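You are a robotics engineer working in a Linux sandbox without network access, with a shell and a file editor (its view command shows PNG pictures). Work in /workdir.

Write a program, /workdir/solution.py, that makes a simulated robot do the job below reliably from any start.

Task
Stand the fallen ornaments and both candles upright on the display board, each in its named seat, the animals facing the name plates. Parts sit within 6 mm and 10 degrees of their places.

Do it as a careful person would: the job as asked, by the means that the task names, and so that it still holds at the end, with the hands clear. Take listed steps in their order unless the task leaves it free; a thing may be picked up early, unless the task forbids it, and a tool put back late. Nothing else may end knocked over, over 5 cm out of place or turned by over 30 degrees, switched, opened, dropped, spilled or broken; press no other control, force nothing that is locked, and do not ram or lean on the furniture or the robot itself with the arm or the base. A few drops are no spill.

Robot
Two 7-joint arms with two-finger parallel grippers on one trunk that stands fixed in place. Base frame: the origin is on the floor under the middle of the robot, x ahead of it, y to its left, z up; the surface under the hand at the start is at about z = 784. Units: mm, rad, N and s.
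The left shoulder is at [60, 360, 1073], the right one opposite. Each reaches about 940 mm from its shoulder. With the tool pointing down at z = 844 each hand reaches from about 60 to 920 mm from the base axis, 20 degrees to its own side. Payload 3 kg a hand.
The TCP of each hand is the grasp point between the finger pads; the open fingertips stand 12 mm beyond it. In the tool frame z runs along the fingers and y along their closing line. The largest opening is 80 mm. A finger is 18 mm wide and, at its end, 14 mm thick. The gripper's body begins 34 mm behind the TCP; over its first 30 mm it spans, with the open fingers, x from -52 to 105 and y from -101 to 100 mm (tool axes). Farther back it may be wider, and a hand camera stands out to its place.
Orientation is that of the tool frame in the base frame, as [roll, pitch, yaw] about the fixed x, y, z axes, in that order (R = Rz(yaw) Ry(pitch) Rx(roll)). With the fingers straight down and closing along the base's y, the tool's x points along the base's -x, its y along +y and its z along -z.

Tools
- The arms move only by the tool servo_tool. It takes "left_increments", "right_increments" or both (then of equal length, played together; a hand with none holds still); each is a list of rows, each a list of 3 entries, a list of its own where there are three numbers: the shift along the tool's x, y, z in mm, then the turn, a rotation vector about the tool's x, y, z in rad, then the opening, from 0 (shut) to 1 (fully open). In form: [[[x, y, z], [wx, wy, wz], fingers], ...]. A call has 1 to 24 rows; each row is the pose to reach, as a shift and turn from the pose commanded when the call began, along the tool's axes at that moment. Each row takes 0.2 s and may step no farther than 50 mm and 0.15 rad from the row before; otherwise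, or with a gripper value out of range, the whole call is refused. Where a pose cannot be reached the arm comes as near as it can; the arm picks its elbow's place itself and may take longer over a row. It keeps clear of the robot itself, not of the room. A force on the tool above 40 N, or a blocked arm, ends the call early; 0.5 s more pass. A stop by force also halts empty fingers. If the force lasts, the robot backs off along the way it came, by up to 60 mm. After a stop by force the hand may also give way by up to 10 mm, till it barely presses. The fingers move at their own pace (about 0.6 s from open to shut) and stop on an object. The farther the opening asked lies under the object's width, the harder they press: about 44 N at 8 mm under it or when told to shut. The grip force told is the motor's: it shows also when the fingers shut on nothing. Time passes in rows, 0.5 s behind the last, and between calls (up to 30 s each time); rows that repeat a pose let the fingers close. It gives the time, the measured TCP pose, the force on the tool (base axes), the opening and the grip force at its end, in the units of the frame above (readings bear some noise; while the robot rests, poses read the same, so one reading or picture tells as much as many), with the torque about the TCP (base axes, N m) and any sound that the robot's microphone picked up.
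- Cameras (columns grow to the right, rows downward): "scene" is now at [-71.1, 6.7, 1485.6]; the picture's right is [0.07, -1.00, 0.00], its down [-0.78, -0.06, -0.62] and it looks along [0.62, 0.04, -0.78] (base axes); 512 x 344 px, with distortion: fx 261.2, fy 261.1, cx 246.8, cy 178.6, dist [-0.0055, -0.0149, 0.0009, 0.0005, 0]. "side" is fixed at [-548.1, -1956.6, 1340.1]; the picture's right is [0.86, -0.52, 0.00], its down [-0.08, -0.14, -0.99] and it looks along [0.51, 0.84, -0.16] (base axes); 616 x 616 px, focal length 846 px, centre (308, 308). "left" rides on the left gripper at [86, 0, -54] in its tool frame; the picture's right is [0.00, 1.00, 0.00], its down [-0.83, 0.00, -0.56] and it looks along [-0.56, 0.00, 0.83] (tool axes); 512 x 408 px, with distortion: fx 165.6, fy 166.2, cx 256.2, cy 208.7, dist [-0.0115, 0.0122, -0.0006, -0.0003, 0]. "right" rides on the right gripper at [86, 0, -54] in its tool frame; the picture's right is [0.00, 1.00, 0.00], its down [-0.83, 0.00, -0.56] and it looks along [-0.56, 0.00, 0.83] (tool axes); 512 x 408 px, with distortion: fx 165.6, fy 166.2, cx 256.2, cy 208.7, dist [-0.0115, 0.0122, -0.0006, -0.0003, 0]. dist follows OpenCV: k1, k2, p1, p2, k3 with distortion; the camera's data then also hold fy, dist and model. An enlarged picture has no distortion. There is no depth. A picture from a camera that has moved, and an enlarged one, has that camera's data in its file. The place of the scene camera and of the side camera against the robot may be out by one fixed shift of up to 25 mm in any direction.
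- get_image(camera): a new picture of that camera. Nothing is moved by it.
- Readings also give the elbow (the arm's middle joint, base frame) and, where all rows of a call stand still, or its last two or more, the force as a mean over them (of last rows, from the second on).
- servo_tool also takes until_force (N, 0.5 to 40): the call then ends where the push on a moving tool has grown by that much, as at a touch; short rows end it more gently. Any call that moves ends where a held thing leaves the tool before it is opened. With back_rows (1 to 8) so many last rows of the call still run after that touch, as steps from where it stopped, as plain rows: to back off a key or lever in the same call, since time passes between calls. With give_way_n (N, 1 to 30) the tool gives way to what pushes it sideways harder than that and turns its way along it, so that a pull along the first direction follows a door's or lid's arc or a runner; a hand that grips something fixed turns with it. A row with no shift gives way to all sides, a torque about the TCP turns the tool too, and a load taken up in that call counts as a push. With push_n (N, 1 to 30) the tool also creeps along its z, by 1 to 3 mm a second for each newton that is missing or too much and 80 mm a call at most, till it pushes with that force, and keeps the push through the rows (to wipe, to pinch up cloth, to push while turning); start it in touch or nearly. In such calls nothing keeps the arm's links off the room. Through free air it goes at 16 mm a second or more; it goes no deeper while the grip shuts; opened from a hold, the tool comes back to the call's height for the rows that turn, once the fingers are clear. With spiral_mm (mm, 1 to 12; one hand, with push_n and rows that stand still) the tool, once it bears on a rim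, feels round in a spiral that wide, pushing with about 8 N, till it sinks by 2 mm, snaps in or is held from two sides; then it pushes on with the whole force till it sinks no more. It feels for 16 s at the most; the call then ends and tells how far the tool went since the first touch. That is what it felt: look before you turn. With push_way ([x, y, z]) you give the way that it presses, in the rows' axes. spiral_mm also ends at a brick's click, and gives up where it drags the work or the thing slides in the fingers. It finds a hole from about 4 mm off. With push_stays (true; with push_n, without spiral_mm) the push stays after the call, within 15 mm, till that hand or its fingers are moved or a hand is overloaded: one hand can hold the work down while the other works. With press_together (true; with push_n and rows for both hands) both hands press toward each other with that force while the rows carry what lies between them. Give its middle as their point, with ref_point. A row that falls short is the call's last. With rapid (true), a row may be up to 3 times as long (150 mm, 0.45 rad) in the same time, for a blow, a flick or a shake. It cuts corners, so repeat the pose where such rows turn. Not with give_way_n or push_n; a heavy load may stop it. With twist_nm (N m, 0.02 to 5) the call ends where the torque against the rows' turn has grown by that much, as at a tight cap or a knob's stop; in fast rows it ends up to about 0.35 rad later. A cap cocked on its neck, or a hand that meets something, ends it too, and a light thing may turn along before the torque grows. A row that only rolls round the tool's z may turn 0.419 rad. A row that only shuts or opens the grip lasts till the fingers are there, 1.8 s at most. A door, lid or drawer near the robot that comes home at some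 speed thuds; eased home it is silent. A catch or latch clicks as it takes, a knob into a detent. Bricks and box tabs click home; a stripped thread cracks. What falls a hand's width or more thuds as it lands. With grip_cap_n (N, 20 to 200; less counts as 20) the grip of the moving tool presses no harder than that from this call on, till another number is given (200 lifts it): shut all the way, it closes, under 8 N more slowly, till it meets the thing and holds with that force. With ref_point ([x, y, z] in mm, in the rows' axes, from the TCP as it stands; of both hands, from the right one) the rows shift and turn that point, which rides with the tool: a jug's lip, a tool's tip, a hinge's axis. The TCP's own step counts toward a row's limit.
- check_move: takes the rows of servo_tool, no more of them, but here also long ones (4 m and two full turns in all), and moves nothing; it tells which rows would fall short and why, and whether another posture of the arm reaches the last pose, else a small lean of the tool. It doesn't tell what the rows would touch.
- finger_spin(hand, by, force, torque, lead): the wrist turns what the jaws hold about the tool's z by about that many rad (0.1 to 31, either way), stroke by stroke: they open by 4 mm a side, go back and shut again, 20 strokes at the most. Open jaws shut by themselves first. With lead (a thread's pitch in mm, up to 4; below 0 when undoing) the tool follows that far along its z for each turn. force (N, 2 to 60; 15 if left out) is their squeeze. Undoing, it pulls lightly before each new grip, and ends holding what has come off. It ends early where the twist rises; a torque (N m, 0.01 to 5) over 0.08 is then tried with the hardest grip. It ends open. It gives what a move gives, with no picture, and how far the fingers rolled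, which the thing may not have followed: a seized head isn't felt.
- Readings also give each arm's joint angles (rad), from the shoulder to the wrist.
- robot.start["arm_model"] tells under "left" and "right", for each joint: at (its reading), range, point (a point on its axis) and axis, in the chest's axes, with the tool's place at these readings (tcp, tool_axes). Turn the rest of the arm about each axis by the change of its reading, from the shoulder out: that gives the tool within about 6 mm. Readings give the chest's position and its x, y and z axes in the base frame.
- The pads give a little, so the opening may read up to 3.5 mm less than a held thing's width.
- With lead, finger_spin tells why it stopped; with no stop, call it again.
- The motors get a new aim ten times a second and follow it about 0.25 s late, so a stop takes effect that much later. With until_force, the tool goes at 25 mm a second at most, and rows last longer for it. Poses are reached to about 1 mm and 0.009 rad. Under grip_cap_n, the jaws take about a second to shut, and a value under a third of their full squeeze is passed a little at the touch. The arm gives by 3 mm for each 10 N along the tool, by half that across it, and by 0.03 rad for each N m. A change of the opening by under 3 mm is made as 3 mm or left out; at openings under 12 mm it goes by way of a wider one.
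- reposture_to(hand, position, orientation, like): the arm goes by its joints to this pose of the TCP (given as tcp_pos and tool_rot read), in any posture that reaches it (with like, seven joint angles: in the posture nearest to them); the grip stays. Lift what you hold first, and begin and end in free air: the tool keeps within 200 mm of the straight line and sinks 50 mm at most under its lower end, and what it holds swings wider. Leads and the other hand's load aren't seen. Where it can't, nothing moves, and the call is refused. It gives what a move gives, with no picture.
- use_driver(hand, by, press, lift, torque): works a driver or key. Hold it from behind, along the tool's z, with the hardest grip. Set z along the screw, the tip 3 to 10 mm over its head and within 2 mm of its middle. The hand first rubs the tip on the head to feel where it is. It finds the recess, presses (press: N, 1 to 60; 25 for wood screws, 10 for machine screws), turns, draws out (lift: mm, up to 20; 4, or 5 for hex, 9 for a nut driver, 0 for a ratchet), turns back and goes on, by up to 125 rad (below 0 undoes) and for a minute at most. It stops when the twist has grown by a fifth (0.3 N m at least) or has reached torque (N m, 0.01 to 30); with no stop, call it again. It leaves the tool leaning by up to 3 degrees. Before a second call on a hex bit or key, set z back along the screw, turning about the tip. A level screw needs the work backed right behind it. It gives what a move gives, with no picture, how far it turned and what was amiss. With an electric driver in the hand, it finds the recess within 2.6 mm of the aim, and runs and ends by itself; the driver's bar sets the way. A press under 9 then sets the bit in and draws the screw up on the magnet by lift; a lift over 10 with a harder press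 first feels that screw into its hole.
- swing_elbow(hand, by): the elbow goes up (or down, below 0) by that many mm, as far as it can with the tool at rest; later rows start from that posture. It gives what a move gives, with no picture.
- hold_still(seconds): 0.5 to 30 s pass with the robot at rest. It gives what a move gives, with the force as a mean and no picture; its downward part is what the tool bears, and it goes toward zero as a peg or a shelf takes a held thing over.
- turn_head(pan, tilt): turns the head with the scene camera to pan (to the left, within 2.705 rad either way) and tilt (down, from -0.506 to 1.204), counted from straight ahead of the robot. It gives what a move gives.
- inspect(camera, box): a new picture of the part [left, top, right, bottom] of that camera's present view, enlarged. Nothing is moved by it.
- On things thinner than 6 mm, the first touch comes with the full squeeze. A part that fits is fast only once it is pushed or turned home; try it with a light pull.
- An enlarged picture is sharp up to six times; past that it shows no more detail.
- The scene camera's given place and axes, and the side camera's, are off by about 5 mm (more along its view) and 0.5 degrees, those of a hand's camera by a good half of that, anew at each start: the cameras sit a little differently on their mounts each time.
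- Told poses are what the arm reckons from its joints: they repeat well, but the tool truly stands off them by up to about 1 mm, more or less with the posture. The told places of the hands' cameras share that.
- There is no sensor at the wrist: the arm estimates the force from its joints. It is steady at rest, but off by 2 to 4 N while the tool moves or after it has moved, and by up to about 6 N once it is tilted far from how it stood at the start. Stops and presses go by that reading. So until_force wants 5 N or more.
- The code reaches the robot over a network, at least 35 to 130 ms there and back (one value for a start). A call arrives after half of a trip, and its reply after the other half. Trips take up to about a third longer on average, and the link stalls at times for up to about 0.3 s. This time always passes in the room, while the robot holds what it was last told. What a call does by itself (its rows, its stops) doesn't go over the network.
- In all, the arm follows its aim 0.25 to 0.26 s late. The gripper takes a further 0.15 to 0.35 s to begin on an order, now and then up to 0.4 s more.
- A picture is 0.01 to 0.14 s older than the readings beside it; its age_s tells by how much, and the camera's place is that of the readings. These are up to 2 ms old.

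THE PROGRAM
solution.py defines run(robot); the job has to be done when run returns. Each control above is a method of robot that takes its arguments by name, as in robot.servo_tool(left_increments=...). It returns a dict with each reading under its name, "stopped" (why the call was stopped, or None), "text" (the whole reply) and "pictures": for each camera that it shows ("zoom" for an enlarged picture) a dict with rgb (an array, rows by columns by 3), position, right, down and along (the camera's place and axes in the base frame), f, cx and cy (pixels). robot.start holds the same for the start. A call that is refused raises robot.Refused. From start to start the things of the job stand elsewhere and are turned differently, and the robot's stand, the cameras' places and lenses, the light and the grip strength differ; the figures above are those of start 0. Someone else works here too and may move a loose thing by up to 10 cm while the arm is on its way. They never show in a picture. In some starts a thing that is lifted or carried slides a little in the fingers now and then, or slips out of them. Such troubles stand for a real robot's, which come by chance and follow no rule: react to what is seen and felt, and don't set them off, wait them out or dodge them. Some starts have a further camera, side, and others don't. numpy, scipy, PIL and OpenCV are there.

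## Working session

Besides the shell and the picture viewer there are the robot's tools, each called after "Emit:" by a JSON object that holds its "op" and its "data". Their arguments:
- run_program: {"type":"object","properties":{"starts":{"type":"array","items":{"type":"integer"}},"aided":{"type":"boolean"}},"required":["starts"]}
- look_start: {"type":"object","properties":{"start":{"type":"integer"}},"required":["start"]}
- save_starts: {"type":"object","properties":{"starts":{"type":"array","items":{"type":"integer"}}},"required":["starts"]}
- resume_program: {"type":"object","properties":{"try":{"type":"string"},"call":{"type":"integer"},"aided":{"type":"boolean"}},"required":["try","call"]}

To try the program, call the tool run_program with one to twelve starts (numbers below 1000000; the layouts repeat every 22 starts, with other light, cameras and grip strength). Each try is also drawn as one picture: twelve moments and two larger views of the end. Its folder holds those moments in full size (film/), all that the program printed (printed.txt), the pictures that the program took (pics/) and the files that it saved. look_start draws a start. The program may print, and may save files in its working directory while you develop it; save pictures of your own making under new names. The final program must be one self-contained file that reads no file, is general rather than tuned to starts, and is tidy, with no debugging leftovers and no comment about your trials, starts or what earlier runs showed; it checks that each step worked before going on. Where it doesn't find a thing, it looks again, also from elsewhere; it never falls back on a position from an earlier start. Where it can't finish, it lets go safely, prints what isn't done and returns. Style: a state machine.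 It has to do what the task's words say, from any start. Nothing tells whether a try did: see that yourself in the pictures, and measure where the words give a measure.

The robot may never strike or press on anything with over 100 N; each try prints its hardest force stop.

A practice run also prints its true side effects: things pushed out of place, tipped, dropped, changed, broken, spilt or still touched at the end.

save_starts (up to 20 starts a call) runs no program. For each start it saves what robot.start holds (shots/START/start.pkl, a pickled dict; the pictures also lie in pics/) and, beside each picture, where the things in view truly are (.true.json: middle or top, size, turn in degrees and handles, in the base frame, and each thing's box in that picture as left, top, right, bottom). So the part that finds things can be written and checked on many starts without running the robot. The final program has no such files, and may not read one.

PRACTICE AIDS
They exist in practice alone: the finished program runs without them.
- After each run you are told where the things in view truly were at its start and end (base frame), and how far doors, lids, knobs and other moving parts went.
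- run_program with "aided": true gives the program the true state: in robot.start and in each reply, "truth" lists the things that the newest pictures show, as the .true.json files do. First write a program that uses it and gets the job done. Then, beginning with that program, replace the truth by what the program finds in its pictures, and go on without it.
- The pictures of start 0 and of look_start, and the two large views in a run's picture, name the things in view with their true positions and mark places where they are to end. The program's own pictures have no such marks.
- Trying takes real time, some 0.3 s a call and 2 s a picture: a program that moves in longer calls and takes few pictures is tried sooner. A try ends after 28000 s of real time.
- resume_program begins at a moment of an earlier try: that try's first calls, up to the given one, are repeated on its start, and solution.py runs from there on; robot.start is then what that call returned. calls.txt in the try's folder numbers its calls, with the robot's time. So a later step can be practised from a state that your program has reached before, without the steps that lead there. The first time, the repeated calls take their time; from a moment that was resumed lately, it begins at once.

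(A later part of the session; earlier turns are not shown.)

```bash
cd /workdir && grep -v "^   panda\|^   tiger" runs/019_start13/log.txt | cut -c1-200 | head -70; grep -n "refused\|Refused" runs/019_start13/calls.txt | head
```

```text
align  call 0 view 0 t 0 real 0
   board [1, 2, 3, 4, 5, 6, 7, 8, 9, 10] [-1.58 -1.71 -0.44  0.01 -0.    0.05] 0.98
   board [12, 13, 14] [ 0.  0.  0. -0.  0.  0.] 0.99
survey  call 31 view 15 t 46 real 37
choose  call 43 view 27 t 46 real 61
   locate tiger [28, 27] [0.7  0.54] moved [4.4 7.6] err[-0.3  1.3 -2.3] tilt 90/87 yaw 165/168.0
   locate panda [30, 29] [0.8  0.59] moved [3.26 4.7 ] err[ 1.  -1.1  0.7] tilt 103/103 yaw -1/-1.0
   plan panda right pass cost 8.3 [663. -36. 812. 177.  -1.  -1.] at [ 0. -6. 34.] lean 100 w 34
pick panda call 50 view 31 t 70 real 75
   locate panda [31, 30, 29] [0.75 0.77 0.58] moved [0.58 1.81] err[ 0.8 -0.7  0.3] tilt 102/103 yaw -1/-1.0
   grip off [-0.8  0.2  0.7  0.2 -0.2 -0.1] force [0.6, 0.5, 0.3]
   grip 33.2 33.6 23.7 [0.5, 0.4, 0.4]
lift panda call 56 view 32 t 84 real 85
route panda call 57 view 32 t 86 real 87
   plan panda right pass_on cost 1.2 [ 375.   -9.  891. -163.  -53.  106.] at [26.  0. 39.] lean 40 w 34
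pass_on panda call 57 view 32 t 86 real 88
   load panda [58, 59] [0.63 0.63] moved [-0.8 -1.3  0.9 -6.3  1.7  1.3] err[ 0.2 -0.3 -0.3] tilt 89/89 yaw 103/102.0 w 32.5 0.8s
   PROBE panda 18 33 gap 2.2 short 0.7 w 35.0 35.0 df [ 0.17  0.24 -0.08] giver w 32.5
   load panda [60, 61] [0.65 0.67] moved [-0.2  0.3 -0.1 -2.3 -1.1 -0.5] err[ 0.5 -0.3 -0.5] tilt 91/89 yaw 105/102.0 w 32.5 0.8s
   PROBE panda 21 33 gap 3.6 short 0.6 w 35.1 35.1 df [ 0.09  0.3  -0.07] giver w 32.5
   load panda [62, 63] [0.63 0.64] moved [ 0.4 -0.3 -0.1  1.   0.5  0.1] err[ 0.2 -0.2 -0.1] tilt 90/89 yaw 104/102.0 w 32.5 0.9s
   PROBE panda 24 33 gap 4.0 short 0.4 w 34.6 34.6 df [-0.02 -0.2  -0.27] giver w 32.5
   load panda [64, 65] [0.63 0.66] moved [-0.4  0.   0.3 -0.7  0.   0.1] err[ 0.3 -0.3 -0.5] tilt 90/89 yaw 104/102.0 w 32.5 0.9s
   PROBE panda 27 33 gap 4.8 short 0.6 w 34.6 34.6 df [-0.4   0.13  0.34] giver w 32.5
   load panda [66, 67] [0.63 0.66] moved [-0.   0.  -0.1  0.4 -0.1  0.1] err[ 0.3 -0.3 -0.5] tilt 90/89 yaw 104/102.0 w 32.5 0.8s
   PROBE panda 21 38 gap 2.9 short 0.5 w 34.6 34.6 df [ 0.35  0.49 -0.05] giver w 32.5
   load panda [68, 69] [0.62 0.65] moved [ 0.2  0.1  0.1 -0.1  0.3 -0.1] err[ 0.3 -0.2 -0.3] tilt 90/89 yaw 104/102.0 w 32.5 0.8s
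   PROBE panda 24 38 gap 5.2 short 0.7 w 34.6 34.6 df [-0.25 -0.18  0.48] giver w 32.5
   load panda [70, 71] [0.59 0.65] moved [ 0.2 -0.2 -0.1  0.4  0.2  0.3] err[ 0.2 -0.3 -0.1] tilt 90/89 yaw 103/102.0 w 32.5 0.8s
   PROBE panda 27 38 gap 6.1 short 0.3 w 32.3 32.3 df [ 0.59  0.65 -0.22] giver w 32.5
   load panda [72, 73] [0.64 0.65] moved [-0.3  0.1  0.5 -1.6  1.2 -0.7] err[ 0.1 -0.1 -0.2] tilt 91/89 yaw 104/102.0 w 32.5 0.8s
   grip off [-0.4 -1.2  0.1  0.  -0.1  0.2] force [-0.4, -0.7, 0.4]
   grip 34.6 34.2 23.9 [-0.4, 0.1, 0.3]
route panda call 195 view 74 t 290 real 304
   plan panda left place cost 1.7 [ 503.  123.  833. -180.  -40.    0.] None
place panda call 195 view 74 t 290 real 304
   TROUBLE reposture_to was refused: it found no way there; nothing moved
recover panda call 196 view 74 t 290 real 304
lift panda call 196 view 74 t 290 real 304
route panda call 196 view 74 t 290 real 304
   plan panda left place cost 1.7 [ 503.  123.  833. -180.  -40.    0.] None
place panda call 196 view 74 t 290 real 304
   TROUBLE reposture_to was refused: it found no way there; nothing moved
recover panda call 197 view 74 t 290 real 305
lift panda call 197 view 74 t 290 real 305
route panda call 197 view 74 t 290 real 305
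   plan panda left place cost 1.7 [ 503.  123.  833. -180.  -40.    0.] None
place panda call 197 view 74 t 290 real 305
   TROUBLE reposture_to was refused: it found no way there; nothing moved
recover panda call 198 view 74 t 290 real 305
lift panda call 198 view 74 t 290 real 305
route panda call 198 view 74 t 290 real 305
   plan panda left place cost 1.7 [ 503.  123.  833. -180.  -40.    0.] None
place panda call 198 view 74 t 290 real 305
   TROUBLE reposture_to was refused: it found no way there; nothing moved
recover panda call 199 view 74 t 290 real 305
lift panda call 199 view 74 t 290 real 305
route panda call 199 view 74 t 290 real 305
   plan panda left place cost 1.7 [ 503.  123.  833. -180.  -40.    0.] None
place panda call 199 view 74 t 290 real 306
   TROUBLE reposture_to was refused: it found no way there; nothing moved
recover panda call 200 view 74 t 290 real 306
lift panda call 200 view 74 t 290 real 306
route panda call 200 view 74 t 290 real 306
   plan panda left place cost 1.7 [ 503.  123.  833. -180.  -40.    0.] None
place panda call 200 view 74 t 290 real 306
   TROUBLE reposture_to was refused: it found no way there; nothing moved
finish panda call 201 view 74 t 290 real 306
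abandon panda call 201 view 74 t 290 real 306
      stop 202 servo_tool left stopped in row 21 (left hand): the force on the tool changed by as muc [365.2   8.2 833.6] [-0.2 -0.5  0.6]
```

```bash
cd /workdir && sed -n 186,200p runs/019_start13/calls.txt; cat > /tmp/a.py <<'E'
d=load_rec('019'); c=cell_at(d,73,13); r=d['views'][73]
T,w,q,_,_=r['hands']['left']; Tg,_,qg,_,P=r['hands']['right']; h=c.hands['left']; th=[t for t in c.things if t.name=='panda'][0]
T2=backed(T,-70); q2=h.arm.follow(q,T2[None])[0]; c.robot.set('left',T2,q2); c.robot.r['left_width']=34.6; c.readings.update(c.robot.r)
h.load=th; h.grasp=Grasp(inverse(P)@T2,34); print(six(T2),q2,six(h.grasp.tool))
re=plan_seating(h,th,h.grasp); print(six(re.entry),re.joints[0]); way=[h.joints]+h.find_way(re.joints[0],c.obstacles(h)); print(np.array(way))
for a,b in zip(way,way[1:]):
    for s in h.hops(a,b): print(s,six(h.arm.outline(s[None])[0][0]))
    print(h.arm.outline(np.linspace(a,b,9))[0][:,:3,3])
E
tools/run.sh /tmp/a.py
```

```text
186 275.4 s reposture_to
187 276.1 s reposture_to
188 276.2 s inspect
189 276.3 s inspect
190 278.7 s servo_tool
191 281.7 s servo_tool
192 282.9 s servo_tool
193 283.9 s servo_tool
194 287.2 s servo_tool
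195 289.9 s reposture_to
196 295.5 s servo_tool
197 296.6 s servo_tool
198 297.8 s servo_tool
199 301.2 s servo_tool
200 303.2 s reposture_to
[ 364.06    8.92  908.97 -134.07   34.49 -125.42] [ 0.86  0.02  0.14  2.64 -1.86  0.73 -2.92] [  26.13   -0.25   39.26  169.95  -38.35 -172.48]
[503.21 123.23 878.84 169.95 -38.36   7.57] [ 0.37  0.19  0.05  2.42 -2.19  0.22 -0.51]
[[ 0.86  0.02  0.14  2.64 -1.86  0.73 -2.92]
 [ 0.37  0.19  0.05  2.42 -2.19  0.22 -0.51]]
[ 0.37  0.19  0.05  2.42 -2.19  0.22 -0.51] [503.21 123.23 878.84 169.95 -38.36   7.57]
[[364.06   8.92 908.97]
 [383.54  15.27 904.93]
 [402.86  23.89 901.01]
 [421.83  34.81 897.18]
 [440.2   48.03 893.41]
 [457.75  63.54 889.71]
 [474.25  81.29 886.05]
 [489.48 101.22 882.42]
 [503.21 123.23 878.84]]
```

```bash
cd /workdir && python3 - <<'E'
def sub(f,a,b,n=1):
    s=open('/workdir/src/'+f).read(); assert s.count(a)>=1,(f,a); assert n!=1 or s.count(a)==1,(f,a,s.count(a)); open('/workdir/src/'+f,'w').write(s.replace(a,b))
sub('30_arm.py','''        self.low[3] = max(self.low[3], self.STRETCHED)
''','''        self.low[[3, 5]] = self.ELBOW_STRETCHED, self.WRIST_FOLDED
''')
sub('30_arm.py','''    STRETCHED = 0.64
''','''    ELBOW_STRETCHED, WRIST_FOLDED = 0.64, 0.42
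''')
sub('30_arm.py','''    STIFFNESS = np.array([0.05, 0.1, 0.6, 0, 0.1, 0, 0.02])''','''    STIFFNESS = np.array([0.05, 0.1, 0.6, 0, 0.15, 0, 0.02])''')
sub('10_geometry.py','''class Trouble(Exception):
    """A step did not work; the state machine recovers and looks again."""
''','''class Trouble(Exception):
    """A step did not work; the state machine recovers and looks again."""


class Refusal(Trouble):
    """The robot would not do a call, and nothing has moved."""
''')
sub('60_cell.py','raise Trouble(f"{control} was refused','raise Refusal(f"{control} was refused')
s=open('/workdir/src/40_hand.py').read(); a=s.index('    def hops('); b=s.index('    def park(')
s=s[:a]+'''    def hop(self, a, b, tool=None):
        """Goes from posture to posture, in pieces so short that the tool stays near the straight line of each."""
        tools = self.arm.outline(np.linspace(a, b, 11))[0]
        places, target = tools[:, :3, 3], tools[-1] if tool is None else tool
        astray = np.linalg.norm(places - np.linspace(places[0], places[-1], 11), axis=1).max()
        if astray < 130 and places[:, 2].min() > places[[0, -1], 2].min() - 30:
            try:
                self.check(self.cell.call("reposture_to", hand=self.name, position=target[:3, 3].tolist(), like=b.tolist(),
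                                          orientation=Rotation.from_matrix(target[:3, :3]).as_euler("xyz").tolist()))
                if departs(self.tool, target, 8, 5):
                    raise Trouble(f"the {self.name} hand did not arrive")
                return
            except Refusal:
                if np.abs(b - a).max() < 0.5:
                    raise
        self.hop(a, (a + b) / 2)
        self.hop((a + b) / 2, b, tool)

    def travel(self, goal, tool=None):
        """Goes through free air to a posture. One that it fails to reach is shunned from then on."""
        self.withdraw()
        self.travelled = self.cell.readings["time_s"]
        try:
            way = [self.joints] + self.find_way(goal, self.cell.obstacles(self))
            for a, b in zip(way, way[1:]):
                self.hop(a, b, tool if b is way[-1] else None)
        except Trouble:
            self.shunned = np.vstack([self.shunned, goal])
            raise

'''+s[b:]
s=s.replace('''        self.travelled = 0.0
''','''        self.travelled, self.shunned = 0.0, np.zeros((0, 7))
''')
open('/workdir/src/40_hand.py','w').write(s)
sub('62_reach.py','''        effort += costs[batch, None] + 0.06 * np.abs(joints - hand.joints).sum(2)
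''','''        effort += costs[batch, None] + 0.06 * np.abs(joints - hand.joints).sum(2)
        effort += 3 * (np.abs(joints[:, :, None] - hand.shunned).max(3) < 0.4).sum(2)
''')
sub('70_plans.py','''        if len(found) > 1 and least[number] > found[1][0]:''','''        if len(found) > 3 and least[number] > found[3][0]:''')
sub('70_plans.py','''    for _, other in partners(thing.shape, grasp)[:3]:
        if not plan_seating(taker, thing, other):
            continue
''','''    seatings = [(cost, plan_seating(taker, thing, other), other) for cost, other in partners(thing.shape, grasp)[:4]]
    for seating, other in sorted([(cost + reach.cost, other) for cost, reach, other in seatings if reach], key=lambda one: one[0]):
''')
sub('70_plans.py','''                gives.cost = (gives.cost + takes.cost) / 2
''','''                gives.cost = (gives.cost + takes.cost) / 2 + seating - seatings[0][0]
''')
sub('40_hand.py','''            if self.reading("gripper_force") > 0.5 * GRIP_N:''','''            if self.reading("gripper_force") > FIRM_N:''')
sub('40_hand.py','TOUCH_N, PULL_N, GRIP_N = 7.0, 15.0, 40.0','TOUCH_N, PULL_N, FIRM_N, GRIP_N = 7.0, 15.0, 14.0, 40.0')
E
sed -i 's/^DONE=set()/DONE={"panda"}/' dev/turn.py; tools/build.sh dev/record.py dev/trace.py dev/turn.py;  cat dev/plan0.py > /tmp/a.py && echo "
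for n in (13,): play(n)" >> /tmp/a.py && tools/run.sh /tmp/a.py; tools/run.sh dev/view.py 019 33:panda 35:panda 38:panda 41:panda 44:panda 48:panda 52:panda 58 && echo ok
```

```text
2346 /workdir/solution.py
start 13 freshener True
   panda l pass c10.8 at[ 0. -6. 34.] lean100/3 w34 -> at[26.  0. 39.] lean40 pc3.7 c4.9 on3.6 1.7s
   rhino l pass c14.4 at[ 0. -5. 32.] lean130/14 w34 -> at[29.  0. 38.] lean40 pc3.7 c6.0 on4.1 1.8s
   lion r pass c9.7 at[-1. -6. 38.] lean90/11 w26 -> at[24.  0. 39.] lean30 pc2.0 c4.4 on2.9 2.3s
   spray l stand c4.2 at[ 0. -3. 61.] lean80/7 w35 on0.7 1.8s
   spray l seat c2.1 at[ 0. -2. 79.] lean20/20 w35 on1.1 0.3s
   candle l pass c6.5 at[ 0. -5. 27.] lean130/42 w49 -> at[ 0.  0. 43.] lean0 pc0.3 c3.3 on1.8 4.4s
   candle r seat c1.6 at[ 0. -1. 43.] lean10/9 w50 on1.3 1.5s
   -- tiger ('seat', 'stand', 'pass')
   flowers r shift c2.6 at[-26.   0.  25.] lean84/2 w60 [-15. -30.   0.] on1.7 1.4s
   tiger r pass c11.4 at[-3.  6. 37.] lean100/11 w28 -> at[27.  0. 44.] lean30 pc2.9 c4.1 on2.4 1.2s
   flowers r seat c6.7 at[-26.   0.  25.] lean84/2 w60 on3.8 0.1s
undone []
ok
```

View /workdir/viz/m.png

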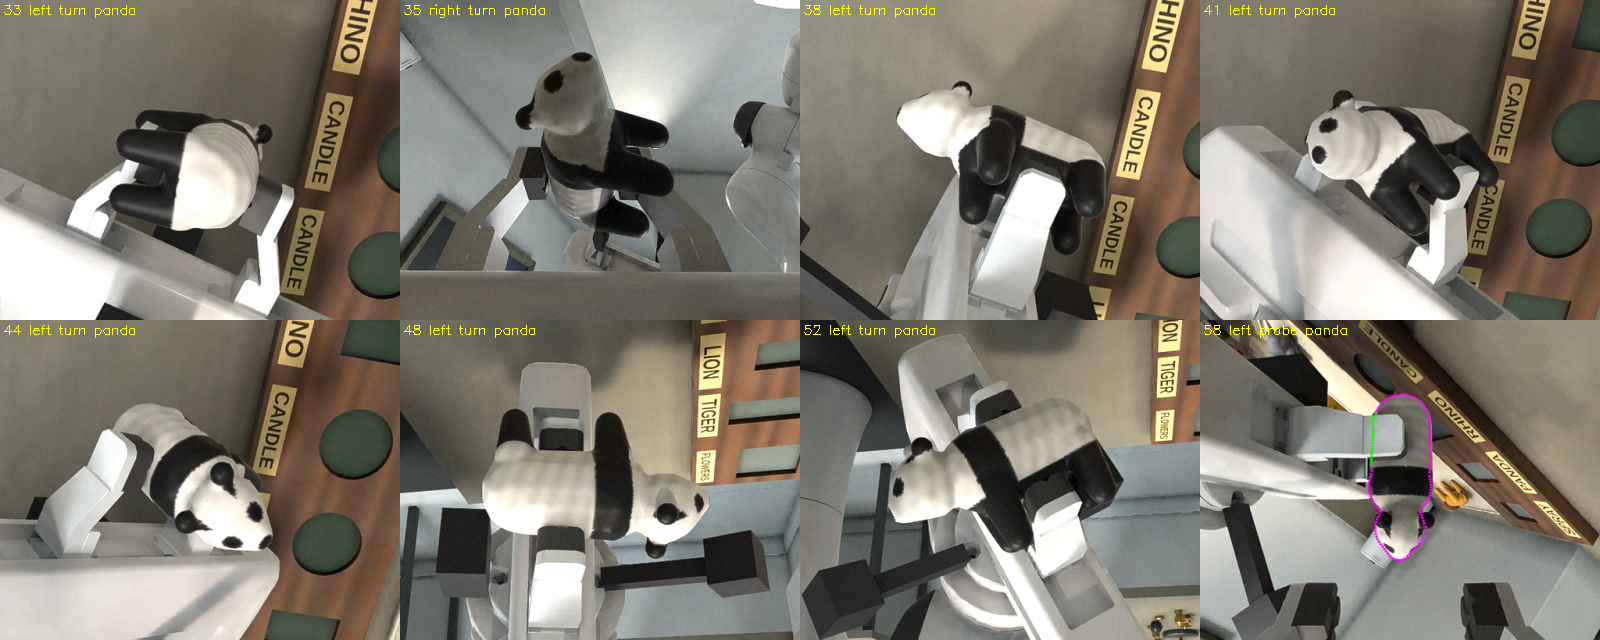

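Emit:
{"op": "run_program", "data": {"starts": [13], "aided": true}}

```text
start 13: the program ran to its end; ended at 472 s after 305 calls; force stops 0; side effects: toy lion is still touched; picture: runs/020_start13/film.png
truly, at the start (base frame, mm): room spray bottle middle [676.0, 73.0, 806.0], turned -84.0 degrees; toy panda middle [676.0, -42.0, 807.0], turned -1.0 degrees; toy rhino middle [677.0, -159.0, 809.0], turned -171.0 degrees; gold candle middle [825.0, 90.0, 809.0], turned -53.0 degrees; gold candle middle [797.0, -65.0, 815.0], turned -86.0 degrees; toy lion middle [673.0, 185.0, 803.0], turned 6.0 degrees; toy tiger middle [852.0, -157.0, 801.0], turned 168.0 degrees; artificial flower pot middle [763.0, -375.0, 877.0], turned -104.0 degrees; flat tray middle [675.0, 12.0, 788.0], turned -89.0 degrees; air freshener lid catch middle [889.0, 217.0, 992.0], slid to -0.0 (shut 0.0, open 4.0); display board middle [518.0, -85.0, 792.0], turned -90.0 degrees; spray button middle [906.0, 220.0, 996.0], slid to -0.0 (shut 0.0, open 2.0); air freshener lid middle [879.0, 216.0, 892.0], turned to -0.0 degrees (shut 0.0, open 92.0); air freshener middle [899.0, 219.0, 890.0], turned -80.0 degrees; refill can middle [903.0, 218.0, 867.0], turned -74.0 degrees; socket switch middle [941.0, -97.0, 854.0], turned to -6.0 degrees (shut -6.0, open 6.0)
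truly, at the end (base frame, mm): room spray bottle middle [676.0, 73.0, 806.0], turned -84.0 degrees; toy panda middle [514.0, 122.0, 823.0], turned 179.0 degrees; toy rhino middle [677.0, -159.0, 809.0], turned -171.0 degrees; gold candle middle [825.0, 90.0, 809.0], turned -53.0 degrees; gold candle middle [797.0, -65.0, 815.0], turned -86.0 degrees; toy lion middle [152.0, 299.0, 763.0], turned -131.0 degrees; toy tiger middle [852.0, -157.0, 801.0], turned 168.0 degrees; artificial flower pot middle [763.0, -375.0, 877.0], turned -104.0 degrees; candle snuffer middle [537.0, 558.0, 802.0], turned -88.0 degrees
truly, parts that move: air freshener lid catch slides from 0 (shut) to 4 (open) mm: -0 at the start, -0 to -0 on the way, -0 at the end; spray button slides from 0 (shut) to 2 (open) mm: -0 at the start, -0 to -0 on the way, -0 at the end; air freshener lid turns from 0 (shut) to 92 (open) degrees: -0 at the start, -0 to -0 on the way, -0 at the end; socket switch turns from -6 (shut) to 6 (open) degrees: -6 at the start, -6 to -6 on the way, -6 at the end
the panda stands in its seat
pass_on: the lion slipped out of the right hand
pick: reposture_to was refused: it found no way there; nothing moved
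choose: the lion is not where it was
pick: reposture_to was refused: it found no way there; nothing moved
pick: reposture_to was refused: it found no way there; nothing moved
pick: reposture_to was refused: it found no way there; nothing moved
Not done: tiger, rhino, lion, spray, candle, candle, flowers
```

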